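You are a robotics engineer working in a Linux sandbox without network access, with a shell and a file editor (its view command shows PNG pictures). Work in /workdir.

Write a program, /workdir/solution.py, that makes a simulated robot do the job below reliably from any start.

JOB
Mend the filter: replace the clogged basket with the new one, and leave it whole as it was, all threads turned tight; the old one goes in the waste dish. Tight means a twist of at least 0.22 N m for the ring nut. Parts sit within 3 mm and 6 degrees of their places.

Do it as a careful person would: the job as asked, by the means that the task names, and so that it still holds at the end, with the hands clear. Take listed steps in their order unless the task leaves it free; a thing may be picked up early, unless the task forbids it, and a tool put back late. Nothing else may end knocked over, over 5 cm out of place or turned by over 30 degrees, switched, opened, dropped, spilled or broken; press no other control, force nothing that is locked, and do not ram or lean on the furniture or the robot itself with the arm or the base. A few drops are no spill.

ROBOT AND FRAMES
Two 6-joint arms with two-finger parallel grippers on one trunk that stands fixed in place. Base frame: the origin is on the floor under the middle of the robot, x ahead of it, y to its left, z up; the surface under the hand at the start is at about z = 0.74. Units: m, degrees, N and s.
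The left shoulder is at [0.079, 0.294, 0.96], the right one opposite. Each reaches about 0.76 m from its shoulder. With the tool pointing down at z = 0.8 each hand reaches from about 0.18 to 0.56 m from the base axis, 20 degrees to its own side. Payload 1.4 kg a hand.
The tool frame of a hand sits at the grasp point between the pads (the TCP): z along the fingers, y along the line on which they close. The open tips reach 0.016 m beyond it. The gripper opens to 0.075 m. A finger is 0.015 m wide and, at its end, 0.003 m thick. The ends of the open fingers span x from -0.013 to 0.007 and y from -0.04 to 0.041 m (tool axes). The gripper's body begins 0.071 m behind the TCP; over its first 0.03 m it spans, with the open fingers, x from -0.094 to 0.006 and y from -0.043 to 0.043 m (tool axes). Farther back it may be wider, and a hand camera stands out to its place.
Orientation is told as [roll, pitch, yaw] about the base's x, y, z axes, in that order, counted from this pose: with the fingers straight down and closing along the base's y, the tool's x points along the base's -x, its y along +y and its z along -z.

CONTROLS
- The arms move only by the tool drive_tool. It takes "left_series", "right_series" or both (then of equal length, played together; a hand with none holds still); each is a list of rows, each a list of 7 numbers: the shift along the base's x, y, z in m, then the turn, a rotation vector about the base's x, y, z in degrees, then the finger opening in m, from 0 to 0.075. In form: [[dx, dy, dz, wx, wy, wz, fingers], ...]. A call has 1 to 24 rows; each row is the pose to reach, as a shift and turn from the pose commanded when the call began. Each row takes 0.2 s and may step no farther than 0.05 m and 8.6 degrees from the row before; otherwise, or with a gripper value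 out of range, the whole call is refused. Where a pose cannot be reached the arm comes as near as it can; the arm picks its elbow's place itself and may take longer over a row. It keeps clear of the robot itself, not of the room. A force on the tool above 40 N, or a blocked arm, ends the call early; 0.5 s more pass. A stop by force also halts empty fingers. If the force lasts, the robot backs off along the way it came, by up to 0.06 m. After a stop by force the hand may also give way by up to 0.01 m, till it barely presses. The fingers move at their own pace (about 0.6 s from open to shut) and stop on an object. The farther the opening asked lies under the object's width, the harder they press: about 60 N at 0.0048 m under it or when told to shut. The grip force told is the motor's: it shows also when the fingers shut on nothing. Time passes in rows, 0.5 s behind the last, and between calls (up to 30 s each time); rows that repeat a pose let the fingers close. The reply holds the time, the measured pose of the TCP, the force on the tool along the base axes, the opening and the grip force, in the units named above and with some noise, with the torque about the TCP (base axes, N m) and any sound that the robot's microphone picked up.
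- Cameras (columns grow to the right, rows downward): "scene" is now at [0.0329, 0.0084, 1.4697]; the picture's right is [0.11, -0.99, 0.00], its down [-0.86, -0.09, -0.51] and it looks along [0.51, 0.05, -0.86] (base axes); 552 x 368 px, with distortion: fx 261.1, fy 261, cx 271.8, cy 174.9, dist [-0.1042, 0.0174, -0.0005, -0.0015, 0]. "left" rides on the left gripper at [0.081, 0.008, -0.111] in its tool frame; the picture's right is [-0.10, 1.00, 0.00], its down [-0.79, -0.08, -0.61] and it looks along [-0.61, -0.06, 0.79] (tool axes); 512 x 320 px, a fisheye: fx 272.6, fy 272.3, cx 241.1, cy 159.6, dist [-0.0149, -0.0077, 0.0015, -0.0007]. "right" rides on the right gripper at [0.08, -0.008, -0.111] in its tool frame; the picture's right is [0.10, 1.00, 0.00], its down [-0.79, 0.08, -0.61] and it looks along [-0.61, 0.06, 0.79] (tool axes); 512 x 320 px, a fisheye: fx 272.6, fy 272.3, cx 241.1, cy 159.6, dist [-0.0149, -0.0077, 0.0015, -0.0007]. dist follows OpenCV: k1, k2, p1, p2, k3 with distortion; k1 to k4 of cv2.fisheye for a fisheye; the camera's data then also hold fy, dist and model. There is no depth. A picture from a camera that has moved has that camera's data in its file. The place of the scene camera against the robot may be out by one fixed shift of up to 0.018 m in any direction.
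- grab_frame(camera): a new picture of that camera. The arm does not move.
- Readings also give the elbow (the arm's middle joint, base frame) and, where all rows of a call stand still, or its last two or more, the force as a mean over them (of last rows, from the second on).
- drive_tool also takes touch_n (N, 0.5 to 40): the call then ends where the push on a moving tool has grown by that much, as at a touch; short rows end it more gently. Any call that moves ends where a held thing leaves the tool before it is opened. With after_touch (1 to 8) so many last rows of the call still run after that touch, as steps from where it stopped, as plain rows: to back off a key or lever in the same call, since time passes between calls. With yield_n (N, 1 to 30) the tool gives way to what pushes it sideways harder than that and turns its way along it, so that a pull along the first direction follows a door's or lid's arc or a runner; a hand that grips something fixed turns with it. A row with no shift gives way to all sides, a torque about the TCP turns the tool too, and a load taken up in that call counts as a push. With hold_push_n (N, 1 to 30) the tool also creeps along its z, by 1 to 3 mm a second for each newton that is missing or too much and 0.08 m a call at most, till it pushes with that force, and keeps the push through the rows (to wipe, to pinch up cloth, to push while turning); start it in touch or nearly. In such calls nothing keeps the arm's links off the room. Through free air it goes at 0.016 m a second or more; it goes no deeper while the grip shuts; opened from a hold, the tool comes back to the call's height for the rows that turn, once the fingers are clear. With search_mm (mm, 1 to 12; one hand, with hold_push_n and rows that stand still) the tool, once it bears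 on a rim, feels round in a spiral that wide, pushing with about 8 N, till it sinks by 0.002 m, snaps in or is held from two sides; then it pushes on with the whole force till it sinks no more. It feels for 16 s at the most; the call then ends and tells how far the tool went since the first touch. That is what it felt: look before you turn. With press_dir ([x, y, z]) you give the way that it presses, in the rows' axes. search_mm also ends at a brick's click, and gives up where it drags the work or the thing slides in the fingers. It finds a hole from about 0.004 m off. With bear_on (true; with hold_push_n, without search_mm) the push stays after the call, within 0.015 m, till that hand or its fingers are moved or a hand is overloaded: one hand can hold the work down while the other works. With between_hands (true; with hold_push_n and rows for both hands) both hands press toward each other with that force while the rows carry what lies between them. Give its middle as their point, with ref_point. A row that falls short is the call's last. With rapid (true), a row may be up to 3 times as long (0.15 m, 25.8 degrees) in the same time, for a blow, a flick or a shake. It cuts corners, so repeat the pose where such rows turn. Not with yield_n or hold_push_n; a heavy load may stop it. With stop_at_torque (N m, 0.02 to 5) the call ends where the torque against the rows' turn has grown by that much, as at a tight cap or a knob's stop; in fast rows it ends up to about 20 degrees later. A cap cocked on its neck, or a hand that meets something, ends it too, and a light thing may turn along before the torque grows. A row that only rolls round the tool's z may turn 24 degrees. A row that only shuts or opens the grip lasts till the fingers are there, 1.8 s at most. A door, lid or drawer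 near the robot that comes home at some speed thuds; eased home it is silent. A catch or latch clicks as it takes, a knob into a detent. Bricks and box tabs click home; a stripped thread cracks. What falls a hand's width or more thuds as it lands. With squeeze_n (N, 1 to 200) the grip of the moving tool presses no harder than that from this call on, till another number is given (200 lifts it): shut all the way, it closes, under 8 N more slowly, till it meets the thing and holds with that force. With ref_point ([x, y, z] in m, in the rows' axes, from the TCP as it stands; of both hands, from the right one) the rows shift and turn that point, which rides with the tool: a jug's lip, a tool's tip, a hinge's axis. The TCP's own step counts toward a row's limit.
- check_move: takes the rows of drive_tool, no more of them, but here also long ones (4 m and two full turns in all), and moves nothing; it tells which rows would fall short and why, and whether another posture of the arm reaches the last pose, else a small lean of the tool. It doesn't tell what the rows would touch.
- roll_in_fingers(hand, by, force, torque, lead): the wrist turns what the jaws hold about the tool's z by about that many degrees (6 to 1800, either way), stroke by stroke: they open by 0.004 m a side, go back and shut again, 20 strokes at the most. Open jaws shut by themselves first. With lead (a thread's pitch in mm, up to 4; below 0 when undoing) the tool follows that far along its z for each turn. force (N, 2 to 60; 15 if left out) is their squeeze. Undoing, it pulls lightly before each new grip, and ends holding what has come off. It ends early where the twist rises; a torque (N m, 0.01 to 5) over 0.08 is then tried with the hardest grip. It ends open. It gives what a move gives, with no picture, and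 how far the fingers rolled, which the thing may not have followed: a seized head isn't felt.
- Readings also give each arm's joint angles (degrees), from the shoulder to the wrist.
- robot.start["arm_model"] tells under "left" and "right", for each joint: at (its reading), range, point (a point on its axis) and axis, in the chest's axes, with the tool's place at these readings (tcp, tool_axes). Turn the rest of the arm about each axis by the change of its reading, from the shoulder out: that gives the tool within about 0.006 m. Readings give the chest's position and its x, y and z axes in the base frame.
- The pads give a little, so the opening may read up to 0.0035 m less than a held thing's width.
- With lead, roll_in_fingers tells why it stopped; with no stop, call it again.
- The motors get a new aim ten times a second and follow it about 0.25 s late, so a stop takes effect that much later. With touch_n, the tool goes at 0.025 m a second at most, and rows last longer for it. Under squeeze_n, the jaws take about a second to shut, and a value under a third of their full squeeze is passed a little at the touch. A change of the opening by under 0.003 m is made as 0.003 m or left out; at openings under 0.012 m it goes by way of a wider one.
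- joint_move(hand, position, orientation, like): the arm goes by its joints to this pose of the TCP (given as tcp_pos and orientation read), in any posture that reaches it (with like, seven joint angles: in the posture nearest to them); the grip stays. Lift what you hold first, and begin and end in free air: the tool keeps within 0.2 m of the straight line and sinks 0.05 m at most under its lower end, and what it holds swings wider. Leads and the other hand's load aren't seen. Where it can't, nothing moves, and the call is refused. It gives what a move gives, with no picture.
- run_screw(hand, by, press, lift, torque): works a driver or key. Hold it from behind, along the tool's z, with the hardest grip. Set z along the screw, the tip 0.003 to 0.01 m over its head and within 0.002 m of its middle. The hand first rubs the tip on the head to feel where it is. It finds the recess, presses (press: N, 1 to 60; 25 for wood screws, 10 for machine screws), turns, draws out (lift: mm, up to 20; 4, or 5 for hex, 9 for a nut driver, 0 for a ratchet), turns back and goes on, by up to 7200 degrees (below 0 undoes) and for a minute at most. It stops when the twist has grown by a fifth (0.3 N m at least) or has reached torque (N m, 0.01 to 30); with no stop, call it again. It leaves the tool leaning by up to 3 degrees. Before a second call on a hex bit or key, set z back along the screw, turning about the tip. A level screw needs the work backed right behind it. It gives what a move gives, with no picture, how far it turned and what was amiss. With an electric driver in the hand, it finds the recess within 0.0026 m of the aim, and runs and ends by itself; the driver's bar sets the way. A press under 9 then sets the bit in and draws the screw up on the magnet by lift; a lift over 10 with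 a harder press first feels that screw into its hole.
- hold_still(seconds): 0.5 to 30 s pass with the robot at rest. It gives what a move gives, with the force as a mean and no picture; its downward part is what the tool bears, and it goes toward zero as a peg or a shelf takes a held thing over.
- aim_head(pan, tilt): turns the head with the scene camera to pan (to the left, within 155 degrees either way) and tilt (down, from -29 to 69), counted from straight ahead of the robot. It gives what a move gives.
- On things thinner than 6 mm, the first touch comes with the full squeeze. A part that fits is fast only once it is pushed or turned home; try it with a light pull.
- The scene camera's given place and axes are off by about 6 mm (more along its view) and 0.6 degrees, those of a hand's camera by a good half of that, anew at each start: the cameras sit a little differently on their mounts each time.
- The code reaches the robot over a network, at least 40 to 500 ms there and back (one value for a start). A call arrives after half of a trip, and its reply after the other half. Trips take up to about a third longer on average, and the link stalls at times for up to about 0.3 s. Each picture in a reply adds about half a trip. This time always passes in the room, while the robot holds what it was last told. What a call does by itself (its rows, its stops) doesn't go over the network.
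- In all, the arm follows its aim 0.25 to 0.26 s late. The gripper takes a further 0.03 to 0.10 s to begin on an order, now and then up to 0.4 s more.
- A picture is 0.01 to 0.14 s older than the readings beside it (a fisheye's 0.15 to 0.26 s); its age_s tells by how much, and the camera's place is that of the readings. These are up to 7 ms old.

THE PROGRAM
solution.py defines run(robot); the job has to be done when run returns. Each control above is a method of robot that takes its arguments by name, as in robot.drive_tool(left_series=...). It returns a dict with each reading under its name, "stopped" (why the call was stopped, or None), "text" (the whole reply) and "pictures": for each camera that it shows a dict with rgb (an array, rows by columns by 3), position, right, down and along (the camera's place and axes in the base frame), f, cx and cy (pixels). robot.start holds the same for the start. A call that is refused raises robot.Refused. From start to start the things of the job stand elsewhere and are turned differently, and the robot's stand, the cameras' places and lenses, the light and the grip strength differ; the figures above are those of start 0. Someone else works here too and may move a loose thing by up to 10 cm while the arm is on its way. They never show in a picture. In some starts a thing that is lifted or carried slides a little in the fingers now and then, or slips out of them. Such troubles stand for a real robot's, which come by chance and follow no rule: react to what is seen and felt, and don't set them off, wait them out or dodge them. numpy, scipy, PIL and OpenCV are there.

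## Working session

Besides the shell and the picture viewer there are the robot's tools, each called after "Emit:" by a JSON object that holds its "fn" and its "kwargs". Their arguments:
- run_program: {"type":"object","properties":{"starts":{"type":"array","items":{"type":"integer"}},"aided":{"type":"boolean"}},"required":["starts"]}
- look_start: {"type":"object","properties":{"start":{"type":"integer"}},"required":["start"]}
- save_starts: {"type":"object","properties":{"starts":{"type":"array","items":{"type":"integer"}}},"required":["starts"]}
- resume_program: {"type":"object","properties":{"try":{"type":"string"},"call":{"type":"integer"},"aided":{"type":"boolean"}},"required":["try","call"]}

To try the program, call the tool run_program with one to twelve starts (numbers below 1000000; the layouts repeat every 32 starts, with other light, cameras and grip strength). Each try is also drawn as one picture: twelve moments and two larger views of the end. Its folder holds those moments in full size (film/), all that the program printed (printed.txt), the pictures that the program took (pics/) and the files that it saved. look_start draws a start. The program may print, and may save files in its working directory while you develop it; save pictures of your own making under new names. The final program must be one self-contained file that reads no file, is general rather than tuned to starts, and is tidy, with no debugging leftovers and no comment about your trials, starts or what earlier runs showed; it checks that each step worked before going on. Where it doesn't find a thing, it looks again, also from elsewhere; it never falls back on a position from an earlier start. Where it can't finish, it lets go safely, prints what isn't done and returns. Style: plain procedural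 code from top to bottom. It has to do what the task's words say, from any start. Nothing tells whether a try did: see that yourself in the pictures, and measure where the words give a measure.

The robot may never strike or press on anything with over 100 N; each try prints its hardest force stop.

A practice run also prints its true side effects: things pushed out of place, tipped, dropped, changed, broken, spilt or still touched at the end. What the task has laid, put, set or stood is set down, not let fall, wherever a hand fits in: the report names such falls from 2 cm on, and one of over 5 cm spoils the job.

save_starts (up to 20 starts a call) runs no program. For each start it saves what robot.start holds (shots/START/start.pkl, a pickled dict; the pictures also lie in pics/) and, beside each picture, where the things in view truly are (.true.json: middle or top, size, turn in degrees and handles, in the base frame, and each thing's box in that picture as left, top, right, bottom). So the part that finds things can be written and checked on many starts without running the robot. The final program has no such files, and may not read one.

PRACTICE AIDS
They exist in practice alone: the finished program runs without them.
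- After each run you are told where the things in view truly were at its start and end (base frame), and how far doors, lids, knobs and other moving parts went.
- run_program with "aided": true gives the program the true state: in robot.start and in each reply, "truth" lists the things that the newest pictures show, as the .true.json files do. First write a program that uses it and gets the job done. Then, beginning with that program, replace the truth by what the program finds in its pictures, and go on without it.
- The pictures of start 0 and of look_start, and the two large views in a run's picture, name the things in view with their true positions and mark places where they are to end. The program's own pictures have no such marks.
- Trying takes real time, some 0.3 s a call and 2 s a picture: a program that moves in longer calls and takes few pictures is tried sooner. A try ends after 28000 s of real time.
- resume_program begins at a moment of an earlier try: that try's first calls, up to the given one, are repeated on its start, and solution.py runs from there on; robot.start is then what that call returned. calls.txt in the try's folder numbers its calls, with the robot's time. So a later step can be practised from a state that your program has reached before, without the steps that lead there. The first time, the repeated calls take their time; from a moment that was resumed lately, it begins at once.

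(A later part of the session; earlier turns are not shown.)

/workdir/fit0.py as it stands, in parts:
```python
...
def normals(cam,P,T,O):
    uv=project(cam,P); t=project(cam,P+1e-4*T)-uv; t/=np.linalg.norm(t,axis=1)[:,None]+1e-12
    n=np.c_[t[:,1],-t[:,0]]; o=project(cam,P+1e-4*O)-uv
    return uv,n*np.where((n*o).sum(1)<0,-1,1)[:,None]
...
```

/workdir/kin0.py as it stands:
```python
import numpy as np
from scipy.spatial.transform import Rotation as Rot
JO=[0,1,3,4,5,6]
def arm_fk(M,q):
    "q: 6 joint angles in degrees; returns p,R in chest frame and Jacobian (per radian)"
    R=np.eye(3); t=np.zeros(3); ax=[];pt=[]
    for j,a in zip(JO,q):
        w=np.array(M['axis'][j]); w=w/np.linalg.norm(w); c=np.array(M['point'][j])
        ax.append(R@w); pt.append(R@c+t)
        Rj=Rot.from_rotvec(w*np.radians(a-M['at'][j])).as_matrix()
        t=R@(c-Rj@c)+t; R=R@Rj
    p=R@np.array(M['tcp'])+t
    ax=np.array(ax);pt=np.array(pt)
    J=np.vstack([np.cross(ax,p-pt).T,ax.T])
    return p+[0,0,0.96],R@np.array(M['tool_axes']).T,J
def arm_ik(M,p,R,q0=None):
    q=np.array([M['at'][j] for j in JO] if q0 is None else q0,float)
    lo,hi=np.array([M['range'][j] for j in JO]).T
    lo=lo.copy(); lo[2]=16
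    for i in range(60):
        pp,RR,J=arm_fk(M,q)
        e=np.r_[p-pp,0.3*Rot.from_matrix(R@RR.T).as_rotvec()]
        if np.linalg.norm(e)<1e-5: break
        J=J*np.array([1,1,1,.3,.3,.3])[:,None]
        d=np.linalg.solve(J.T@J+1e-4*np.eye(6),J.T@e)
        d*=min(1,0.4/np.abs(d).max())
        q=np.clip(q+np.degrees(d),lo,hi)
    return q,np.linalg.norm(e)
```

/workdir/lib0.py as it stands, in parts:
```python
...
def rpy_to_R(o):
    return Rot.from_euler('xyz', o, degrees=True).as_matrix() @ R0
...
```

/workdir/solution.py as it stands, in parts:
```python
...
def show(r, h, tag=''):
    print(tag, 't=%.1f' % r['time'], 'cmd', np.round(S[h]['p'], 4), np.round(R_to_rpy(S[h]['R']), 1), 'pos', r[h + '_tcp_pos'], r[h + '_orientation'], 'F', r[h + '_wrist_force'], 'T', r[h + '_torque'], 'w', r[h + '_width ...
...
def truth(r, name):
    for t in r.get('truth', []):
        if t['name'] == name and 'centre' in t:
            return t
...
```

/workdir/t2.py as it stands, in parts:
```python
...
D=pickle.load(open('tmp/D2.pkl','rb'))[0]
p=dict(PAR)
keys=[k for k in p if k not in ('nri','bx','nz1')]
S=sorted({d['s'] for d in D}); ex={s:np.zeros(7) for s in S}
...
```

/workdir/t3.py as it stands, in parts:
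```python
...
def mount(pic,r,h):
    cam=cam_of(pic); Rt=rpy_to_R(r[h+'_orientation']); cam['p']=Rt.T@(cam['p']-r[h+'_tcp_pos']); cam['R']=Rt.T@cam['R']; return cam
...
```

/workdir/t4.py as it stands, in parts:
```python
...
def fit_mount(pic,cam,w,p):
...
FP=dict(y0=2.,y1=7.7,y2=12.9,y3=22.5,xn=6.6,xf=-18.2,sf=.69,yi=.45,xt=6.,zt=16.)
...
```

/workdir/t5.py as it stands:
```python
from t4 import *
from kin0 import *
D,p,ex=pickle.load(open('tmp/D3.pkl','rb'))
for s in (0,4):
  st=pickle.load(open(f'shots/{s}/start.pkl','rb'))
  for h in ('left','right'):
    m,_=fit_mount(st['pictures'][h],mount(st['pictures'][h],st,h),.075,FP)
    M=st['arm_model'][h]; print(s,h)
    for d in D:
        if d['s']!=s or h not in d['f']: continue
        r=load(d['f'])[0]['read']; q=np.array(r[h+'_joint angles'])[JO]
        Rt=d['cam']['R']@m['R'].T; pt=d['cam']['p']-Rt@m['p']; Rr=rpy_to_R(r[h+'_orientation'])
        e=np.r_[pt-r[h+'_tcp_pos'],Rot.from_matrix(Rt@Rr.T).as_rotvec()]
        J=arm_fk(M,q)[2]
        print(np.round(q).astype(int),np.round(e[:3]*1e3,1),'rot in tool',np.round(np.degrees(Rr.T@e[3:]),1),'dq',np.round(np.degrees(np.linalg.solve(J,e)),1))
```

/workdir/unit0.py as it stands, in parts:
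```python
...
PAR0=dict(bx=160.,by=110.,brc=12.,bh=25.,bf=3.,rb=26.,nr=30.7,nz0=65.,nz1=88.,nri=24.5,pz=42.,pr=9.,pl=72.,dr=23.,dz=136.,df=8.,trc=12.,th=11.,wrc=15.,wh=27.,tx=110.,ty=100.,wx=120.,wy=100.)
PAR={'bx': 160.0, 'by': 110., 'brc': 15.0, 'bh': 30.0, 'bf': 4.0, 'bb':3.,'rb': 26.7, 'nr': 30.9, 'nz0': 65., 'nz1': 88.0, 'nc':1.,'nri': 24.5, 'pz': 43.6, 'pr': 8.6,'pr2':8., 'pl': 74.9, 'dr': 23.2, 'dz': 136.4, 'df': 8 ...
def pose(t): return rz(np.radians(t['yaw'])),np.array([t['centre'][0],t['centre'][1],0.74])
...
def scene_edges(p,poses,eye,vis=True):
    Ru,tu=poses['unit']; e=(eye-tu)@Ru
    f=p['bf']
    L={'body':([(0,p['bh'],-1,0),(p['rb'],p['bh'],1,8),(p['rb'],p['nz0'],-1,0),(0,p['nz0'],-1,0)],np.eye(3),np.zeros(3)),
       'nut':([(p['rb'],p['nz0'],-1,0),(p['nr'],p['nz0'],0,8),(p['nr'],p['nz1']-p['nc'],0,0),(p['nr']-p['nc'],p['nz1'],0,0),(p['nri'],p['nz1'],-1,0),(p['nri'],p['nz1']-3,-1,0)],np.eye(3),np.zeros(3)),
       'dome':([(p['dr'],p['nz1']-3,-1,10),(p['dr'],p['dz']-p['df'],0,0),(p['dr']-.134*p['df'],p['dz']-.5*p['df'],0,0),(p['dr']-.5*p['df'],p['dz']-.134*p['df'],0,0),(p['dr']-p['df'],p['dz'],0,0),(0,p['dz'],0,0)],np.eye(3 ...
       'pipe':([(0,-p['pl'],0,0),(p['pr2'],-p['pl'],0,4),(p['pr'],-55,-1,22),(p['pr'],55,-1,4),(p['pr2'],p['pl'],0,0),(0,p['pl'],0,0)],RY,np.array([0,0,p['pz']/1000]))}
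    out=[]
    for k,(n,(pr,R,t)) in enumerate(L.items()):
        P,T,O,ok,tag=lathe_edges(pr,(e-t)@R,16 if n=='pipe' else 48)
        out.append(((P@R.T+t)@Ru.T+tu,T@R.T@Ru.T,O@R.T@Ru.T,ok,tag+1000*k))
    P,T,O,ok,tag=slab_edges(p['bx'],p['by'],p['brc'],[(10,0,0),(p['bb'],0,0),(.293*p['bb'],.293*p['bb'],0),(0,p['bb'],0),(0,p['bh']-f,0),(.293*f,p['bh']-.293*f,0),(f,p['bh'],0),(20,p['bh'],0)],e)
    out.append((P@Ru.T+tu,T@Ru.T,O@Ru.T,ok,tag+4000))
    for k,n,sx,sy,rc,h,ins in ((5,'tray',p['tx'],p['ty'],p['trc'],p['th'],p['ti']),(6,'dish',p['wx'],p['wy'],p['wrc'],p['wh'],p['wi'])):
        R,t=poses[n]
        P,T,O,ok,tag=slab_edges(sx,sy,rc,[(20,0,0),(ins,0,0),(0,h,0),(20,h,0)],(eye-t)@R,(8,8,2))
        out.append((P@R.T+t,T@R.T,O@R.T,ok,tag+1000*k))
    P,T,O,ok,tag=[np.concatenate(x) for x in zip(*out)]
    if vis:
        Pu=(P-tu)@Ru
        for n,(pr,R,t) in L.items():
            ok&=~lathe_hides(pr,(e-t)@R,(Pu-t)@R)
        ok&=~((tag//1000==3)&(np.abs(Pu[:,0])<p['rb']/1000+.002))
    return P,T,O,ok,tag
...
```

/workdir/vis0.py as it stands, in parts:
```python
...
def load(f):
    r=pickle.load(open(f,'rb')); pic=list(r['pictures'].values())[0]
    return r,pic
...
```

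```bash
cd /workdir; python3 - <<'EOF'
s=open('unit0.py').read()
s=s.replace("[(10,0,0),(p['bb'],0,0),(.293*p['bb'],.293*p['bb'],0),(0,p['bb'],0),","[(10,p['b0'],0),(p['bb'],p['b0'],0),(.293*p['bb'],p['b0']+.293*p['bb'],0),(0,p['b0']+p['bb'],0),").replace("'bb':3.,","'bb':3.,'b0':1.,'t0':1.,'w0':1.,'hz':30.,")
s=s.replace("[(0,p['bh'],-1,0),(p['rb'],p['bh'],1,8)","[(0,p['hz'],-1,0),(p['rb'],p['hz'],1,8)")
s=s.replace("[(20,0,0),(ins,0,0),","[(20,p[('t0','w0')[k-5]],0),(ins,p[('t0','w0')[k-5]],0),")
open('unit0.py','w').write(s)
s=open('t2.py').read()
s=s.replace("('nri','bx','nz1')","('nri','bx','nz1','nz0','dz')").replace("p=dict(PAR)","p=dict(PAR); p['dz']=136.")
open('t2.py','w').write(s)
EOF
python3 t2.py | tail -3; python3 t5.py | cut -c1-80 | awk 'NR%3==0'
```

```text
6 0.2270793117169283
{'bx': 160.0, 'by': 110.0, 'brc': 14.8, 'bh': 28.3, 'bf': 2.6, 'bb': 3.1, 'b0': 2.1, 't0': 2.5, 'w0': 4.3, 'hz': 32.4, 'rb': 26.7, 'nr': 30.9, 'nz0': 65.0, 'nz1': 88.0, 'nc': 1.2, 'nri': 24.5, 'pz': 44.2, 'pr': 9.0, 'pr2': 7.1, 'pl': 75.8, 'dr': 23.0, 'dz': 136.0, 'df': 7.8, 'trc': 14.2, 'th': 9.4, 'wrc': 17.2, 'wh': 25.0, 'tx': 108.1, 'ty': 98.2, 'wx': 119.5, 'wy': 100.0, 'ti': 0.1, 'wi': 1.8}
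{0: array([-2.9,  3.4,  0. ,  0. , -3.8,  0. , -0. ]), 4: array([ 0.7,  2.8, -0.2,  0.1,  2.8, -0.2,  0.1])}
[25 21 90 54 90  0] [-0.5  1.3 -1.5] rot in tool [-1.3  0.1  2.6] dq [ 0.7 -0.1 
[ 21  11 106  39  72 -35] [ 1.   0.  -2.5] rot in tool [-0.6  1.2  2.5] dq [ 0.8
[ 25  -4 140  15  90   0] [ 1.2  3.3 -2. ] rot in tool [-1.3  0.2  2.4] dq [ 0.5
[ 25   8 124  38  90   0] [ 1.4  1.8 -1.9] rot in tool [-1.6 -0.1  2.4] dq [ 0.8
[ 24  -1 110  71  90  -1] [ 0.8  3.5 -1.1] rot in tool [-1.4 -0.3  2.3] dq [ 0.5
[ 60  39  66  52 110  39] [-3.5  6.7  0.6] rot in tool [ 0.2 -2.8  2.5] dq [ 1.4
[ 43  40  79  38  70 -40] [-4.   4.4  0.3] rot in tool [ 2.2 -0.2  1.2] dq [ 1.2
[59 55 50 69 98 52] [-1.5  6.5 -3. ] rot in tool [-0.3 -3.   2.4] dq [ 1.2 -2.  
4 left
[20 30 81 39 90  0] [-7.7  3.2  6.5] rot in tool [ 1.6 -6.4 -3.9] dq [ -1.   -7.
[ 10  21  92  45  70 -41] [-4.6 -1.6  8.3] rot in tool [-2.9 -3.6 -3.1] dq [-0.1
[ 31  24 104  29 111  41] [-2.1 -8.1  7.2] rot in tool [ 3.1 -3.2 -6.3] dq [ 0.7
[ 11  35  85  54  82 -53] [-3.6 -1.7  3. ] rot in tool [-3.6 -3.3 -4. ] dq [-0.2
4 right
[ 36  58  46  52  70 -38] [-1.6 -7.2 -9.3] rot in tool [-0.2  3.5  1.9] dq [ 0. 
```

```bash
cd /workdir; cat > t6.py <<'EOF'
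from t4 import *
from kin0 import *
D,p,ex=pickle.load(open('tmp/D3.pkl','rb'))
for s in (0,4):
  st=pickle.load(open(f'shots/{s}/start.pkl','rb'))
  for h in ('left','right'):
    m,_=fit_mount(st['pictures'][h],mount(st['pictures'][h],st,h),.075,FP)
    M=st['arm_model'][h]; rows=[]
    for d in D:
        if d['s']!=s or h not in d['f'] or len(d['obs']['idx'])<170: continue
        r=load(d['f'])[0]['read']; q=np.array(r[h+'_joint angles'])[JO]
        Rt=d['cam']['R']@m['R'].T; pt=d['cam']['p']-Rt@m['p']; Rr=rpy_to_R(r[h+'_orientation'])
        e=np.r_[pt-r[h+'_tcp_pos'],Rot.from_matrix(Rt@Rr.T).as_rotvec()]
        rows.append((arm_fk(M,q)[2],Rr,e))
    if len(rows)<6: continue
    Z=np.zeros((3,3));I=np.eye(3)
    W=np.array([1,1,1,.15,.15,.15])*1000
    for name,f in dict(J=lambda J,R:J,Jc=lambda J,R:np.c_[J,np.vstack([I,Z])],Jt=lambda J,R:np.c_[J,np.vstack([R,Z])],rot_c=lambda J,R:np.c_[np.vstack([0*J[:3],J[3:]]),np.vstack([I,Z])],rot_ct=lambda J,R:np.c_[np.vstack([0*J[:3],J[3:]]),np.vstack([I,Z]),np.vstack([R,Z])],rot_J=lambda J,R:np.c_[np.vstack([0*J[:3],J[3:]]),np.vstack([J[:3],0*J[3:]])]).items():
        A=np.vstack([f(J,R)*W[:,None] for J,R,e in rows]); b=np.concatenate([e*W for J,R,e in rows])
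        x=np.linalg.lstsq(A,b,rcond=1e-6)[0]; r=(b-A@x).reshape(-1,6)/W
        print(s,h,len(rows),name,(r[:,:3].std(0)*1e3).round(1),np.degrees(r[:,3:].std(0)).round(2),np.degrees(x[:6]).round(1),(x[6:]*1e3).round(1))
EOF
python3 t6.py
```

```text
0 left 11 J [0.8 0.7 0.7] [0.22 0.23 0.11] [ 0.7  0.1  0.1 -0.1  1.6 -1.8] []
0 left 11 Jc [0.3 0.6 0.7] [0.23 0.23 0.11] [ 0.7 -0.6  0.1  0.6  1.6 -1.7] [ 2.  -0.6 -3.4]
0 left 11 Jt [0.5 0.6 0.6] [0.22 0.23 0.11] [ 0.7 -0.1 -0.   0.3  1.6 -1.8] [-0.2  0.1  2. ]
0 left 11 rot_c [0.6 1.1 0.7] [0.22 0.23 0.11] [ 0.7  0.   0.   0.   1.6 -1.8] [ 0.9  2.1 -1.3]
0 left 11 rot_ct [0.7 0.7 0.8] [0.22 0.23 0.11] [ 0.7  0.   0.   0.   1.6 -1.8] [-0.2  1.5 -0.1 -0.4  1.2  1.5]
0 left 11 rot_J [0.8 0.7 0.7] [0.22 0.23 0.11] [ 0.7  0.   0.   0.   1.6 -1.8] [ 12.1   2.    2.5  -2.7  27.4 -34.4]
0 right 9 J [1.1 1.1 1. ] [0.23 0.13 0.14] [ 1.2 -1.2  2.4 -2.9  2.   3.1] []
0 right 9 Jc [0.8 0.7 0.7] [0.09 0.2  0.16] [ 0.  -0.1  0.5 -2.3  1.8  1.9] [-10.8   2.1   0. ]
0 right 9 Jt [0.8 1.2 1.1] [0.21 0.12 0.14] [ 1.1 -1.3  2.1 -2.6  2.   3. ] [0.9 0.9 1.7]
0 right 9 rot_c [1.  1.1 1.5] [0.12 0.15 0.15] [ 0.5 -0.6 -0.6 -0.6  1.9  2.4] [-3.4  5.8 -0.6]
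0 right 9 rot_ct [0.9 0.6 1.4] [0.12 0.15 0.15] [ 0.5 -0.6 -0.6 -0.6  1.9  2.4] [-2.1  4.  -2.9 -1.2  2.3 -2.1]
0 right 9 rot_J [0.8 0.7 1. ] [0.12 0.15 0.15] [ 0.5 -0.6 -0.6 -0.6  1.9  2.4] [  9.   -6.7  15.4 -25.3   4.2  68.2]
4 left 10 J [2.  1.9 4.2] [0.2  0.21 0.18] [ 0.3 -4.2  5.8 -6.3 -0.3  4.9] []
4 left 10 Jc [1.2 1.  1.1] [0.2  0.2  0.18] [ 0.2  0.5  0.8 -6.4 -0.3  4.8] [-20.7   6.7   7.9]
4 left 10 Jt [1.3 0.7 4.2] [0.19 0.21 0.18] [ 0.2 -3.6  4.7 -6.  -0.3  4.8] [ 4.8 -0.8 -0.3]
4 left 10 rot_c [1.5 2.7 4.7] [0.14 0.23 0.17] [-0.2 -1.7 -1.7 -1.7 -0.4  4.4] [-2.3 -6.3  3.2]
4 left 10 rot_ct [1.6 2.5 4.2] [0.14 0.23 0.17] [-0.2 -1.7 -1.7 -1.7 -0.4  4.4] [-3.4 -2.6 -3.6 -4.4 -3.5 -6. ]
4 left 10 rot_J [1.  1.9 4. ] [0.14 0.23 0.17] [-0.2 -1.7 -1.7 -1.7 -0.4  4.4] [ -3.2 -43.2  55.7 -60.5 -24.4  96.4]
```

```bash
mkdir -p /workdir/src; cd /workdir/src; cat > 10_head.py <<'EOF'
"""Replace the clogged basket of the suction filter."""
import cv2
import numpy as np
from scipy.ndimage import gaussian_filter1d, maximum_filter
from scipy.spatial.transform import Rotation

MM = 0.001
DEG = np.pi / 180
TABLE = 0.74
UP = np.array([0.0, 0.0, 1.0])
TOOL_DOWN = np.diag([-1.0, 1.0, -1.0])
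JOINTS = [0, 1, 3, 4, 5, 6]
TIP = np.array([0.0015, 0.0, 0.016])    # middle of the fingertips, in the tool frame
WIDE = 0.075
TILT = 30 * DEG                         # forward lean of the working hand


class Failed(Exception):
    """A step did not work and cannot be put right."""


def turn(vector):
    return Rotation.from_rotvec(vector).as_matrix()


def turn_of(matrix):
    return Rotation.from_matrix(matrix).as_rotvec()


def length(vector):
    return float(np.linalg.norm(vector))


def level(angle):
    """The horizontal unit vector with this heading."""
    return np.array([np.cos(angle), np.sin(angle), 0.0])


EOF
cat > 15_shapes.py <<'EOF'
# ---------------------------------------------------------------- shapes

def lathe(profile, at=(0, 0, 0), axes=np.eye(3), clear=False):
    """A turned piece. Rows: radius and height in mm, from the foot round the outside to the top, and
    the kind of edge there (1 a visible crease, 0 an outline only, -1 hidden)."""
    rows = np.array(profile, float)
    return dict(r=rows[:, 0] * MM, z=rows[:, 1] * MM, kind=rows[:, 2], at=np.array(at) * MM, axes=axes,
                clear=clear, core=None)


def slab(size, corner, profile):
    """A block with round corners. Rows as for a lathe, but with the inset from the side for the radius."""
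    piece = lathe([(corner - inset, z, kind) for inset, z, kind in profile])
    piece.update(core=(np.array(size) / 2 - corner) * MM, clear=True)
    return piece


def raised(shape, height):
    return [dict(piece, at=piece['at'] + height * UP) for piece in shape]


PIPE = [(0, -75.8, -1), (7.1, -75.8, 0), (9, -55, -1), (9, -26, -1)]
UNIT = [slab((160, 110), 14.8, [(10, 2.1, -1), (3.1, 2.1, 0), (0.9, 3, 0), (0, 5.2, 0), (0, 25.7, 0), (0.8, 27.5, 0),
                                (2.6, 28.3, 0), (14, 28.3, -1)]),
        lathe(PIPE, (0, 0, 44.2), turn([0, 90 * DEG, 0])),
        lathe(PIPE, (0, 0, 44.2), turn([0, -90 * DEG, 0])),
        lathe([(0, 32.4, -1), (26.7, 32.4, 1), (26.7, 66, -1), (0, 66, -1)])]
NUT = [lathe([(27, 0, -1), (30.9, 0, 0), (30.9, 21.8, 0), (29.7, 23, 0), (24.5, 23, -1), (24.5, 20, -1)])]
DOME = [lathe([(23, 4, -1), (23, 47.2, 0), (22, 51.1, 0), (19.1, 54, 0), (15.2, 55, 0), (0, 55, -1)])]
BASKET = [lathe([(0, 0, -1), (17.5, 0, 0), (17.5, 24, 1), (15, 24, 1), (15, 3, -1), (5, 3, -1), (5, 88, 0), (3, 90, 0), (0, 90, -1)])]
TRAY = [slab((108, 98), 14.2, [(10, 2.5, -1), (0, 2.5, 0), (0, 9.4, 0), (14, 9.4, -1)])]
DISH = [slab((119.5, 100), 17.2, [(15, 4.3, -1), (1.8, 4.3, 0), (0, 25, 0), (15, 25, -1)])]


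EOF
cat > 20_vision.py <<'EOF'
# ---------------------------------------------------------------- pictures

def view_of(picture):
    """A picture with its lens, its camera's pose as read, and the maps that the edge finder uses."""
    axes = np.array([picture['right'], picture['down'], picture['along']], float).T
    root = np.sqrt(picture['rgb'].astype(np.float32) + 4)
    red, green, blue = cv2.split(root)
    shade = np.dstack([(red + green + blue) / 3, 1.1 * (blue - red), 2.2 * green - 1.1 * (red + blue)])
    soft = cv2.GaussianBlur(shade, (0, 0), 1.2)
    gx = cv2.Sobel(soft, cv2.CV_32F, 1, 0) / 8
    gy = cv2.Sobel(soft, cv2.CV_32F, 0, 1) / 8
    tensor = np.dstack([(gx * gx - gy * gy).sum(2), (2 * gx * gy).sum(2), (gx * gx + gy * gy).sum(2)])
    tensor = cv2.GaussianBlur(tensor, (0, 0), 0.8)
    return dict(p=np.array(picture['position'], float), R=turn(turn_of(axes)), rgb=picture['rgb'],
                f=np.array([picture['f'], picture['fy']]), c=np.array([picture['cx'], picture['cy']]),
                k=np.array(picture['dist'], float), fisheye=picture['model'] == 'fisheye', shade=shade,
                lines=tensor[..., :2] / (tensor[..., 2:] + 0.03), blocked=np.zeros(shade.shape[:2], np.uint8))


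def project(view, points):
    q = (points - view['p']) @ view['R']
    k = view['k']
    if view['fisheye']:
        r = np.hypot(q[..., 0], q[..., 1]) + 1e-12
        a = np.minimum(np.arctan2(r, q[..., 2]), 1.6)
        s = a * a
        flat = q[..., :2] * (a * (1 + s * (k[0] + s * (k[1] + s * (k[2] + s * k[3])))) / r)[..., None]
    else:
        x, y = q[..., 0] / q[..., 2], q[..., 1] / q[..., 2]
        s = x * x + y * y
        d = 1 + s * (k[0] + s * (k[1] + s * k[4]))
        flat = np.stack([x * d + 2 * k[2] * x * y + k[3] * (s + 2 * x * x),
                         y * d + k[2] * (s + 2 * y * y) + 2 * k[3] * x * y], -1)
    return flat * view['f'] + view['c']


def pixel_index(view, uv):
    """Rows and columns of these image points, and which of them can be seen."""
    rows, cols = view['blocked'].shape
    u = np.clip(np.round(uv[..., 0]), 0, cols - 1).astype(int)
    v = np.clip(np.round(uv[..., 1]), 0, rows - 1).astype(int)
    return v, u, (u > 2) & (u < cols - 3) & (v > 2) & (v < rows - 3) & (view['blocked'][v, u] == 0)


def block_out(view, rings, margin=3):
    """The view without what the solid through these rings of points covers."""
    cover = np.zeros_like(view['blocked'])
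    for a, b in zip(rings, rings[1:]):
        hull = cv2.convexHull(np.round(project(view, np.vstack([a, b]))).astype(np.int32))
        cv2.fillConvexPoly(cover, hull, 1)
    disc = cv2.getStructuringElement(cv2.MORPH_ELLIPSE, (2 * margin + 1, 2 * margin + 1))
    return dict(view, blocked=view['blocked'] | cv2.dilate(cover, disc))


def block_gripper(view, p, R, opening):
    slices = [(16, -5.5, 2), (-15, -27, 7.6), (-27, -35, 12.7), (-50, -51, 22.5), (-63, -60, 26)]
    for side in (-1, 1):
        rings = [np.array([(x, side * (opening / 2 / MM + y), z) for x in (7.5, far) for y in (0, thick)])
                 for z, far, thick in slices]
        view = block_out(view, [p + ring * MM @ R.T for ring in rings])
    rings = [np.array([(x, y, z) for x in (8, -94) for z in (-62, -100)]) for y in (-65, -30, 0, 30, 65)]
    return block_out(view, [p + ring * MM @ R.T for ring in rings])


def block_shape(view, shape, p, R):
    angles = np.arange(24) * 15 * DEG
    circle = np.c_[np.cos(angles), np.sin(angles), 0 * angles]
    for piece in shape:
        rings = [(circle * r + z * UP) @ piece['axes'].T + piece['at'] for r, z in zip(piece['r'], piece['z'])]
        view = block_out(view, [p + ring @ R.T for ring in rings], 2)
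    return view


def rim_points(piece, radius, eye, spacing):
    """Points round a piece at one radius, with their outward directions."""
    if piece['core'] is None:
        count = int(max(12, 2 * np.pi * piece['r'].max() / spacing))
        angles = np.arctan2(eye[1], eye[0]) + (np.arange(count) + 0.5) * 2 * np.pi / count
        out = np.c_[np.cos(angles), np.sin(angles), 0 * angles]
        return out * radius, out
    cores, outs = [], []
    for quarter in range(4):
        a, b = piece['core'][::-1] if quarter % 2 else piece['core']
        count = int(max(4, 2 * b / (1.5 * spacing)))
        angles = np.r_[np.zeros(count), 15, 45, 75] * DEG
        along = np.r_[((np.arange(count) + 0.5) / count * 2 - 1) * b, b, b, b]
        spin = turn(quarter * 90 * DEG * UP)
        cores.append(np.c_[a + 0 * along, along, 0 * along] @ spin.T)
        outs.append(np.c_[np.cos(angles), np.sin(angles), 0 * angles] @ spin.T)
    return np.vstack(cores) + np.vstack(outs) * radius, np.vstack(outs)


def piece_edges(piece, eye, spacing):
    """Edge points of one piece as seen from the eye: places, tangents, outward directions, and which show."""
    r, z = piece['r'], piece['z']
    dr, dz = np.diff(r), np.diff(z)
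    size = np.hypot(dr, dz)
    nr, nz = dz / size, -dr / size
    found = []
    for i in np.flatnonzero(piece['kind'] >= 0):
        points, out = rim_points(piece, r[i], eye, spacing)
        points = points + z[i] * UP
        before, after = out * nr[i - 1] + nz[i - 1] * UP, out * nr[i] + nz[i] * UP
        a, b = ((eye - points) * before).sum(1) > 0, ((eye - points) * after).sum(1) > 0
        found.append((points, np.cross(UP, out), before + after, (a != b) | (a & b & (piece['kind'][i] > 0))))
    if piece['core'] is None:
        for i in np.flatnonzero(nr > 0.2):
            count = int(size[i] / spacing)
            share = (np.arange(count)[:, None] + 0.5) / max(count, 1)
            grazing = (r[i] + nz[i] / nr[i] * (z[i] - eye[2])) / np.hypot(eye[0], eye[1])
            for side in (-1, 1):
                out = level(np.arctan2(eye[1], eye[0]) + side * np.arccos(np.clip(grazing, -1, 1)))
                slope = out * dr[i] + dz[i] * UP
                found.append((out * r[i] + z[i] * UP + share * slope, np.tile(slope / size[i], (count, 1)),
                              np.tile(out * nr[i] + nz[i] * UP, (count, 1)), np.full(count, abs(grazing) < 1)))
    return [np.concatenate(column) for column in zip(*found)]


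def hidden_by(piece, eye, points):
    """Which of the points a turned piece hides from the eye."""
    way = eye - points
    way /= np.linalg.norm(way, axis=1)[:, None]
    (x, y, z), (dx, dy, dz) = points.T[:, :, None], way.T[:, :, None]
    r0, z0 = piece['r'][:-1], piece['z'][:-1]
    rise = np.diff(piece['z']) + 1e-6
    slope = np.diff(piece['r']) / rise
    radius = r0 + slope * (z - z0)
    a = dx * dx + dy * dy - (slope * dz) ** 2 + 1e-12
    b = x * dx + y * dy - radius * slope * dz
    square = b * b - a * (x * x + y * y - radius ** 2)
    hidden = np.zeros(len(points), bool)
    for sign in (-1, 1):
        t = (-b + sign * np.sqrt(np.maximum(square, 0))) / a
        share = (z + t * dz - z0) / rise
        hidden |= ((square > 0) & (t > 1.5 * MM) & (share > 0) & (share < 1)).any(1)
    return hidden


def outline(view, shape, p, R):
    """The visible edge points of a shape at this pose, with their tangents and outward directions."""
    eye = (view['p'] - p) @ R
    spacing = 3 * length(eye - shape[-1]['at']) / view['f'][0]
    found = []
    for piece in shape:
        axes, at = piece['axes'], piece['at']
        points, tangents, outs, shown = piece_edges(piece, (eye - at) @ axes, spacing)
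        found.append((points[shown] @ axes.T + at, tangents[shown] @ axes.T, outs[shown] @ axes.T))
    points, tangents, outs = [np.concatenate(column) for column in zip(*found)]
    shown = np.ones(len(points), bool)
    for piece in shape:
        if not piece['clear']:
            axes, at = piece['axes'], piece['at']
            shown &= ~hidden_by(piece, (eye - at) @ axes, (points - at) @ axes)
    return p + points[shown] @ R.T, tangents[shown] @ R.T, outs[shown] @ R.T


def image_edges(view, points, tangents, outs):
    """Edge points in the picture, with their outward normals."""
    uv = project(view, points)
    along = project(view, points + 1e-4 * tangents) - uv
    normal = np.stack([along[..., 1], -along[..., 0]], -1) / (np.linalg.norm(along, axis=-1)[..., None] + 1e-12)
    outward = ((project(view, points + 1e-4 * outs) - uv) * normal).sum(-1)
    return uv, normal * np.where(outward < 0, -1, 1)[..., None]


def nearest_edges(view, uv, normal, reach):
    """For each point, how far along its normal the likeliest edge of the picture lies, and how clear it is."""
    steps = np.arange(-reach - 2.5, reach + 2.6, 0.5)
    across = normal[:, ::-1] * [-1, 1]
    strip = 0
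    for side in (-1, 0, 1):
        at = (uv[:, None] + steps[:, None] * normal[:, None] + side * across[:, None]).astype(np.float32)
        strip = strip + cv2.remap(view['shade'], at[..., 0], at[..., 1], cv2.INTER_CUBIC,
                                  borderMode=cv2.BORDER_REPLICATE) / 3
    slope = 2 * np.linalg.norm(gaussian_filter1d(strip, 1.6, axis=1, order=1), axis=2)
    middle = slope[:, 1:-1]
    peak = (middle >= slope[:, :-2]) & (middle > slope[:, 2:]) & (np.abs(steps[1:-1]) <= reach)
    merit = peak * np.sqrt(middle) * np.exp(-0.5 * (steps[1:-1] / (0.8 * reach)) ** 2)
    i, j = np.arange(len(uv)), merit.argmax(1) + 1
    a, b, c = slope[i, j - 1], slope[i, j], slope[i, j + 1]
    offset = steps[j] + 0.5 * np.clip(0.5 * (a - c) / (a - 2 * b + c - 1e-9), -1, 1)
    return offset, np.clip(b / 0.35, 0, 1) ** 2 * peak.any(1)


def line_score(view, uv, normal):
    """How well the picture has lines of the right direction at these points, summed over the last axis."""
    v, u, seen = pixel_index(view, uv)
    nx, ny = normal[..., 0], normal[..., 1]
    lines = view['lines'][v, u]
    return (seen * (lines[..., 0] * (nx * nx - ny * ny) + lines[..., 1] * 2 * nx * ny - 0.15)).sum(-1)


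def image_motion(view, points, pivot):
    """How the points move in the picture with a shift of the body and with a turn about the pivot."""
    uv = project(view, points)
    moves = [np.tile(axis, (len(points), 1)) for axis in np.eye(3)]
    moves += [np.cross(axis, points - pivot) for axis in np.eye(3)]
    return np.stack([(project(view, points + 1e-5 * move) - uv) / 1e-5 for move in moves], -1)


def first_guesses(view, edges, p, R, spread, count):
    """The best places for a body within three standard deviations, by a search in the picture."""
    points, tangents, outs = edges(p, R)
    uv, normal = image_edges(view, points, tangents, outs)
    if pixel_index(view, uv)[2].sum() < 8:
        return []
    motion = image_motion(view, points, p) @ spread
    _, sizes, ways = np.linalg.svd(motion.reshape(-1, spread.shape[1]) / np.sqrt(len(uv)), full_matrices=False)

    def scan(start, pair, limit):
        spans = [np.arange(-int(n), int(n) + 1) * 1.5 / sizes[k] for k in pair
                 for n in [min(3 * sizes[k], limit) / 1.5]]
        grid = start + np.stack(np.meshgrid(*spans, indexing='ij'), -1) @ ways[pair]
        shifted = uv + np.tensordot(grid, motion, (-1, -1))
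        score = line_score(view, shifted, normal) - 0.7 * (grid ** 2).sum(-1)
        peaks = score == maximum_filter(score, 3)
        return grid[peaks][np.argsort(-score[peaks])]

    guesses = list(scan(np.zeros(spread.shape[1]), [0, 1], 70)[:count])
    for pair in ([2, 3], [0, 1]):
        pair = [k for k in pair if k < len(sizes) and sizes[k] > 0.5]
        if pair:
            guesses = [scan(guess, pair, 8)[0] for guess in guesses]
    return guesses


def refine(view, edges, p, R, spread, z):
    """Pull a body's edges onto those of the picture, starting from z standard deviations off its expected pose."""
    for reach in (4, 3, 2, 2, 2):
        twist = spread @ z
        at = p + twist[:3]
        points, tangents, outs = edges(at, turn(twist[3:]) @ R)
        uv, normal = image_edges(view, points, tangents, outs)
        seen = pixel_index(view, uv)[2]
        if seen.sum() < 8:
            return None
        points, uv, normal = points[seen], uv[seen], normal[seen]
        offset, clear = nearest_edges(view, uv, normal, reach)
        slope = np.einsum('ni,nij->nj', normal, image_motion(view, points, at)) @ spread
        step = np.zeros(len(z))
        for _ in range(5):
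            weight = 1.5 * clear / (1 + ((offset - slope @ step) / (0.3 * reach)) ** 2)
            known = slope.T @ (slope * weight[:, None]) + np.eye(len(z))
            step = np.linalg.solve(known, slope.T @ (weight * offset) - z)
        z = z + step
    hits = np.sqrt(clear) * np.exp(-0.5 * ((offset - slope @ step) / 0.8) ** 2)
    twist = spread @ z
    return dict(p=p + twist[:3], R=turn(twist[3:]) @ R, z=z, left=np.linalg.inv(known), match=hits.mean(),
                count=len(hits), score=(hits - 0.25).sum() - 0.5 * z @ z)


def fit_edges(view, edges, p, R, spread, tries=3):
    """The best pose of a body near p, R. The columns of spread are its possible errors (shift and turn),
    one standard deviation each; edges(p, R) gives its edge points. None if it is out of sight."""
    guesses = first_guesses(view, edges, p, R, spread, tries)
    fits = [refine(view, edges, p, R, spread, z) for z in guesses]
    return max((fit for fit in fits if fit), key=lambda fit: fit['score'], default=None)


def fit_shape(view, shape, p, R, spread, tries=3):
    return fit_edges(view, lambda at, axes: outline(view, shape, at, axes), p, R, spread, tries)


def doubt(x=0.0, y=0.0, z=0.0, tilt=0.0, spin=0.0):
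    """Possible errors of a pose, given in mm and degrees."""
    sizes = np.array([x * MM, y * MM, z * MM, tilt * DEG, tilt * DEG, spin * DEG])
    return np.diag(sizes)[:, sizes > 0]


def finger_edges(p, R):
    """The outline of the open fingers as the hand's own camera sees it."""
    rows = []
    for side in (-1, 1):
        for z in np.arange(10, -51, -3.0):
            thick = np.interp([-z, 1 - z], [-15, 15, 27, 60], [2.0, 7.5, 12.7, 26.5])
            rows.append([7.3, side * (37.5 + thick[0]), z, 0, side * (thick[1] - thick[0]), -1, 0, side, 0])
        for z in np.arange(12, -21, -2.0):
            rows.append([0.69 * z - 17.3, side * 38.0, z, 0.69, 0, 1, 0, -side, 0])
        for y in (38.5, 38.8, 39.2, 39.5):
            rows.append([5.6, side * y, 16.5, 0, 1, 0, 1, 0, 1])
    rows = np.array(rows)
    return p + rows[:, :3] * MM @ R.T, rows[:, 3:6] @ R.T, rows[:, 6:] @ R.T


EOF
cat > 30_arm.py <<'EOF'
# ---------------------------------------------------------------- arms

def arm_pose(hand, q):
    """The tool's pose at these joint angles, and how it moves with each joint."""
    model = hand['model']
    R, t, axes, points = np.eye(3), np.zeros(3), [], []
    for j, angle in zip(JOINTS, q):
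        axis, point = np.array(model['axis'][j]) / length(model['axis'][j]), np.array(model['point'][j])
        axes.append(R @ axis)
        points.append(R @ point + t)
        spin = turn(axis * (angle - model['at'][j] * DEG))
        t = t + R @ (point - spin @ point)
        R = R @ spin
    p = R @ model['tcp'] + t
    motion = np.vstack([np.cross(axes, p - np.array(points)).T, np.array(axes).T])
    return p + hand['chest'], R @ turn(turn_of(np.array(model['tool_axes']).T)), motion


def arm_angles(hand, p, R, q):
    """Joint angles near q for a tool pose, or None where it is out of comfortable reach."""
    low, high = np.array([hand['model']['range'][j] for j in JOINTS]).T * DEG
    low[2] = 22 * DEG
    scale = np.array([1, 1, 1, 0.3, 0.3, 0.3])
    for _ in range(40):
        at, axes, motion = arm_pose(hand, q)
        miss = np.r_[p - at, turn_of(R @ axes.T)] * scale
        if length(miss) < 1e-5:
            return q
        motion = motion * scale[:, None]
        step = np.linalg.solve(motion.T @ motion + 2e-5 * np.eye(6), motion.T @ miss)
        q = np.clip(q + step * min(1, 0.4 / np.abs(step).max()), low + 2 * DEG, high - 2 * DEG)
    return None


def take_readings(hand, reply):
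    side = hand['side']
    hand['q'] = np.array(reply[side + '_joint angles'])[JOINTS] * DEG
    hand['p'] = np.array(reply[side + '_tcp_pos'], float)
    hand['R'] = Rotation.from_euler('xyz', reply[side + '_orientation'], degrees=True).as_matrix() @ TOOL_DOWN
    hand['width'] = reply[side + '_width']
    hand['force'] = np.array(reply[side + '_wrist_force'], float)
    hand['torque'] = np.array(reply[side + '_torque'], float)


def new_hand(robot, side):
    """All that is known of one arm. Its 'error' holds six joint offsets, a shift of the whole arm, and the
    filter unit's x, y and heading as this hand sees them; 'cov' is their covariance."""
    hand = dict(robot=robot, side=side, model=robot.start['arm_model'][side], opening=WIDE, error=np.zeros(12),
                chest=np.array(robot.start['chest position'], float), held=None)
    take_readings(hand, robot.start)
    hand['shoulder'] = np.array(hand['model']['point'][0]) + hand['chest']
    hand['aim'] = (hand['p'], hand['R'])
    hand['q_seen'] = hand['q']
    spread = np.diag(np.r_[np.array([0.8, 0.8, 0.8, 3, 3, 3]) * DEG, np.full(3, 6 * MM), np.zeros(3)])
    spread[6:9, :6] = -arm_pose(hand, hand['q'])[2][:3] @ spread[:6, :6]
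    hand['cov'] = spread @ spread.T
    return hand


def true_pose(hand):
    """Where the tool really is, by its readings and the errors learnt from pictures."""
    p0, R0, _ = arm_pose(hand, hand['q'])
    p1, R1, _ = arm_pose(hand, hand['q'] + hand['error'][:6])
    return hand['p'] + p1 - p0 + hand['error'][6:9], R1 @ R0.T @ hand['R']


def tip_of(hand):
    p, R = true_pose(hand)
    return p + R @ TIP


def reading_for(hand, p, R):
    """The pose that will be read when the tool really is at p, R; None if that is out of reach."""
    offsets = hand['error'][:6]
    q = arm_angles(hand, p - hand['error'][6:9], R, hand['q'] + offsets)
    if q is None:
        return None
    at, axes, _ = arm_pose(hand, q - offsets)
    return None if arm_angles(hand, at, axes, q) is None else (at, axes)


def posed(tip, heading, tilt=TILT):
    """The tool pose with the fingertips at this point, leaning forward along a heading."""
    R = turn(heading * UP) @ turn([0, -tilt, 0]) @ TOOL_DOWN
    return tip - R @ TIP, R


def heading_to(hand, point):
    return np.arctan2(point[1] - hand['shoulder'][1], point[0] - hand['shoulder'][0])


def send(hand, aims, opening=None, **options):
    """Drive through these commanded poses; gives the reason if the arm was stopped early."""
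    if opening is not None:
        hand['opening'] = float(np.clip(opening, 0, WIDE))
    for first in range(0, len(aims), 24):
        part = aims[first:first + 24]
        p0, R0 = hand['aim']
        rows = [np.r_[p - p0, turn_of(R @ R0.T) / DEG, hand['opening']].tolist() for p, R in part]
        reply = hand['robot'].drive_tool(**{hand['side'] + '_series': rows}, **options)
        take_readings(hand, reply)
        hand['aim'] = part[-1]
        if reply['stopped']:
            hand['aim'] = (hand['p'], hand['R'])
            return reply['stopped']
    return None


def glide(start, end, step, sweep=6 * DEG):
    """Poses in even steps along the straight way of the fingertips from one pose to another."""
    (p0, R0), (p1, R1) = start, end
    a, b, spin = p0 + R0 @ TIP, p1 + R1 @ TIP, turn_of(R1 @ R0.T)
    count = int(max(length(b - a) / step, length(spin) / sweep)) + 1
    axes = [turn(spin * (i + 1) / count) @ R0 for i in range(count)]
    return [(a + (b - a) * (i + 1) / count - R @ TIP, R) for i, R in enumerate(axes)]


def go(hand, pose, opening=None, step=0.025, rest=1, **options):
    """Move in a straight line to a true pose of the tool."""
    aim = reading_for(hand, *pose)
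    if aim is None:
        raise Failed('the %s hand cannot reach %s' % (hand['side'], np.round(pose[0], 3)))
    return send(hand, glide(hand['aim'], aim, step) + [aim] * rest, opening, **options)


def settle(hand, pose, sideways=0.5 * MM, upright=1.0 * MM, point=TIP, tries=10):
    """Work the joints' friction off with small steps until a point of the tool is where the pose has it."""
    for _ in range(tries):
        p, R = true_pose(hand)
        miss = pose[0] + pose[1] @ point - p - R @ point
        spin = turn_of(pose[1] @ R.T)
        if length(miss[:2]) < sideways and abs(miss[2]) < upright:
            break
        aim_p, aim_R = hand['aim']
        new_R = turn(0.3 * spin) @ aim_R
        send(hand, [(aim_p + aim_R @ point + 0.7 * miss - new_R @ point, new_R)])


def set_jaws(hand, opening, **options):
    send(hand, [hand['aim']] * 3, opening, **options)


def find_mount(hand):
    """Where the hand's camera sits on the tool, from the fingers in its picture."""
    view = view_of(hand['robot'].grab_frame(camera=hand['side'])['pictures'][hand['side']])
    fit = fit_edges(view, finger_edges, hand['p'], hand['R'], doubt(3.5, 3.5, 3.5, 0.2, 0.2), 5)
    if fit is None or fit['match'] < 0.7:
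        return False
    hand['mount'] = ((view['p'] - fit['p']) @ fit['R'], fit['R'].T @ view['R'])
    return True


def place_view(hand, view):
    p, R = true_pose(hand)
    return dict(view, p=p + R @ hand['mount'][0], R=R @ hand['mount'][1])


def look(hand):
    """A new picture from the hand's camera, at its true pose and with the gripper blocked out."""
    view = place_view(hand, view_of(hand['robot'].grab_frame(camera=hand['side'])['pictures'][hand['side']]))
    return block_gripper(view, *true_pose(hand), hand['width'])


def unit_pose(hand):
    x, y, heading = hand['error'][9:]
    return np.array([x, y, TABLE]), turn(heading * UP)


def sight_unit(hand, view, shape, moved=0.0):
    """Learn the arm's errors and the unit's place from a picture of the unit; gives the fit, or None.
    moved (mm) is how far the unit may have gone since it was last seen."""
    way = min(length(hand['q'] - hand['q_seen']) / (40 * DEG), 1.5) + 0.1
    drift = np.r_[np.array([0.05, 0.08, 0.08, 0.2, 0.2, 0.2]) * DEG, np.full(3, 0.6 * MM)] * np.sqrt(way)
    cov = hand['cov'] + np.diag(np.r_[drift, moved * MM, moved * MM, moved * 0.6 * DEG] ** 2 + 1e-14)
    root = np.linalg.cholesky(cov)
    p, R = unit_pose(hand)
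    motion = arm_pose(hand, hand['q'] + hand['error'][:6])[2]
    effect = np.zeros((6, 12))
    effect[:3, :6] = -motion[:3] - np.cross(motion[3:].T, p - true_pose(hand)[0]).T
    effect[3:, :6] = -motion[3:]
    effect[:3, 6:9] = -np.eye(3)
    effect[[0, 1, 5], [9, 10, 11]] = 1
    fit = fit_shape(view, shape, p, R, effect @ root, 4)
    if fit is None or fit['match'] < 0.5 or fit['count'] < 50:
        return None
    hand['error'] = hand['error'] + root @ fit['z']
    fit = refine(place_view(hand, view), lambda at, axes: outline(place_view(hand, view), shape, at, axes),
                 *unit_pose(hand), effect @ root, np.zeros(12)) or fit
    hand['error'] = hand['error'] + root @ fit['z']
    hand['cov'] = root @ fit['left'] @ root.T
    hand['q_seen'] = hand['q']
    return fit


EOF
cd /workdir; cat > dev.py <<'EOF'
# ---- development hooks
import pickle as _pk, time as _tm
_LOG = open('log.txt', 'w')
_N = [0]
_CALL = [0]
def log(*a):
    print('[%d]' % _CALL[0], *[np.round(x, 4) if isinstance(x, (np.ndarray, float)) else x for x in a], file=_LOG, flush=True)
class Spy:
    def __init__(s, robot):
        s.r = robot; s.start = robot.start; s.Refused = robot.Refused; s.last = robot.start; s.truth = {}
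        s.note(robot.start)
    def note(s, r):
        for t in r.get('truth', []):
            if 'centre' in t: s.truth[t['name']] = t
    def __getattr__(s, name):
        def call(**k):
            r = getattr(s.r, name)(**k); _CALL[0] += 1; s.note(r)
            if name == 'grab_frame':
                s.pic = r; s.n = _CALL[0]
            else:
                s.last = r
                if r['stopped']: log('STOP', r['stopped'])
                for line in r['text'].split('\n'):
                    if not line.startswith(('time', 'left', 'right', 'chest', 'head')): log('TEXT', line)
            return r
        return call
def state(hand, tag=''):
    p, R = true_pose(hand); e = Rotation.from_matrix(R @ TOOL_DOWN.T).as_euler('xyz', degrees=True)
    r = hand['robot'].last
    log(tag, 't', r['time'], 'tip', np.round(tip_of(hand) * 1e3, 1), np.round(e, 1), 'aim-read', np.round((hand['aim'][0] - hand['p']) * 1e3, 1), np.round(turn_of(hand['aim'][1] @ hand['R'].T) / DEG, 1), 'F', hand['force'], 'T', hand['torque'], 'w', hand['width'], r[hand['side'] + '_finger_force'])
_look = look
def look(hand):
    v = _look(hand); rb = hand['robot']; v['n'] = rb.n
    _pk.dump(dict(pic=rb.pic['pictures'][hand['side']], truth=rb.pic.get('truth'), hand={k: x for k, x in hand.items() if k != 'robot'}), open('look_%04d.pkl' % rb.n, 'wb'))
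    return v
_FITS = []
_fit_shape = fit_shape
def fit_shape(view, shape, p, R, spread, *a, **k):
    f = _fit_shape(view, shape, p, R, spread, *a, **k)
    _pk.dump((view.get('n'), view['p'], view['R'], np.packbits(view['blocked']), shape, p, R, spread, f), open('fits.pkl', 'ab'))
    if f: log('  fit', len(shape), 'match %.2f n %d |z| %.1f' % (f['match'], f['count'], length(f['z'])), 'd', np.round((f['p'] - p) * 1e3, 1), np.round(turn_of(f['R'] @ R.T) / DEG, 1))
    else: log('  fit None')
    return f
EOF
cat > exp4.py <<'EOF'
def nut_stroke(hand, centre, a0, a1, z0, z1, **kw):
    n = int(abs(a1 - a0) / (6 * DEG)) + 1
    aims = [reading_for(hand, *posed(centre + UP * (z0 + (z1 - z0) * (i + 1) / n), a0 + (a1 - a0) * (i + 1) / n)) for i in range(n)]
    return send(hand, aims, **kw)
def run(robot):
    robot = Spy(robot)
    L, Rr = new_hand(robot, 'left'), new_hand(robot, 'right')
    log(find_mount(L), L['mount'][0], find_mount(Rr), Rr['mount'][0])
    t = robot.truth['suction filter unit']
    WHOLE = UNIT + raised(NUT, 0.065) + raised(DOME, 0.081)
    for h in (L, Rr):
        h['error'][9:] = t['centre'][0], t['centre'][1], t['yaw'] * DEG
    U = unit_pose(L)[0]
    a = heading_to(Rr, U)
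    go(Rr, posed(U - 0.2 * level(a) + 0.19 * UP, a, 15 * DEG))
    sight_unit(Rr, look(Rr), WHOLE)
    a = heading_to(L, U)
    for back, z, da, tilt in ((0.12, 0.2, 0, 10), (0.09, 0.13, 30, 30), (0.09, 0.13, -30, 30), (0.07, 0.12, 0, 30)):
        go(L, posed(U - back * level(a + da * DEG) + z * UP, a + da * DEG, tilt * DEG))
        sight_unit(L, look(L), WHOLE)
        log('err', L['error'][:6] / DEG, L['error'][6:9] * 1e3)
    go(L, posed(U - 0.02 * level(a) + 0.12 * UP, a))
    go(L, posed(U + 0.10 * UP, a - 40 * DEG))
    sight_unit(L, look(L), WHOLE)
    z = 0.068
    for k in range(3):
        pose = posed(U + z * UP, a - 40 * DEG)
        go(L, pose); settle(L, pose); state(L, 'at nut')
        sight_unit(L, look(L), WHOLE, 2.0)
        U = unit_pose(L)[0]; log('unit', L['error'][9:11], L['error'][11] / DEG)
        pose = posed(U + z * UP, a - 40 * DEG)
        settle(L, pose); state(L, 'at nut')
        set_jaws(L, 0, squeeze_n=20); state(L, 'grip')
        for j in range(8):
            nut_stroke(L, U, a + (10 * j - 40) * DEG, a + (10 * j - 30) * DEG, z, z); state(L, 'turn')
        look(L); look(Rr)
        set_jaws(L, WIDE); state(L, 'open')
        nut_stroke(L, U, a + 40 * DEG, a - 40 * DEG, z, z)
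EOF
cat > mk <<'EOF'
#!/bin/bash
cd /workdir; cat src/[1-3]*.py > core.py; cat src/*.py dev.py "$@" > solution.py; python3 -m py_compile solution.py
EOF
chmod +x mk; ./mk exp4.py; python3 - <<'EOF'
from core import *
import pickle
class Rb: pass
X=[]
for s in range(32):
    rb=Rb(); rb.start=pickle.load(open(f'shots/{s}/start.pkl','rb')); rb.grab_frame=lambda camera: rb.start
    for h in ('left','right'):
        H=new_hand(rb,h); ok=find_mount(H)
        if ok: X.append(H['mount'][0]*[1,1 if h=='left' else -1,1])
        else: print('fail',s,h)
print(np.mean(X,0),np.std(X,0))
EOF
```

```text
[ 0.08073867  0.00762967 -0.11242107] [0.00307538 0.00227479 0.00378411]
```

Emit:
{"fn": "run_program", "kwargs": {"starts": [4], "aided": true}}

```text
start 4: the program ran to its end; ended at 131 s after 101 calls; force stops 0; side effects: none; picture: runs/006_start4/film.png
truly, at the start (base frame, m): suction filter unit middle [0.513, 0.132, 0.783], turned -143.0 degrees; new basket middle [0.572, 0.335, 0.791], turned -35.0 degrees; coarse strainer middle [0.513, 0.132, 0.822], turned -143.0 degrees; splash cone middle [0.513, 0.132, 0.853], turned -143.0 degrees; filter dome middle [0.513, 0.132, 0.848], turned -143.0 degrees; ring nut middle [0.513, 0.132, 0.816], turned -143.0 degrees; waste dish top [0.513, -0.121, 0.746], turned -108.0 degrees; blue spares tray middle [0.561, 0.351, 0.745], turned -62.0 degrees; waste dish middle [0.513, -0.121, 0.753], turned -108.0 degrees
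truly, at the end (base frame, m): suction filter unit middle [0.503, 0.144, 0.783], turned -138.0 degrees; new basket middle [0.572, 0.335, 0.791], turned -35.0 degrees; coarse strainer middle [0.503, 0.144, 0.822], turned -138.0 degrees; splash cone middle [0.503, 0.144, 0.853], turned -138.0 degrees; filter dome middle [0.503, 0.144, 0.848], turned -138.0 degrees; ring nut middle [0.503, 0.144, 0.818], turned 72.0 degrees; clogged basket middle [0.503, 0.144, 0.821], turned -138.0 degrees; waste dish top [0.513, -0.121, 0.746], turned -108.0 degrees; blue spares tray middle [0.561, 0.351, 0.745], turned -62.0 degrees; waste dish middle [0.513, -0.121, 0.753], turned -108.0 degrees; suction filter leaflet middle [0.819, 0.087, 0.873], turned -86.0 degrees
```

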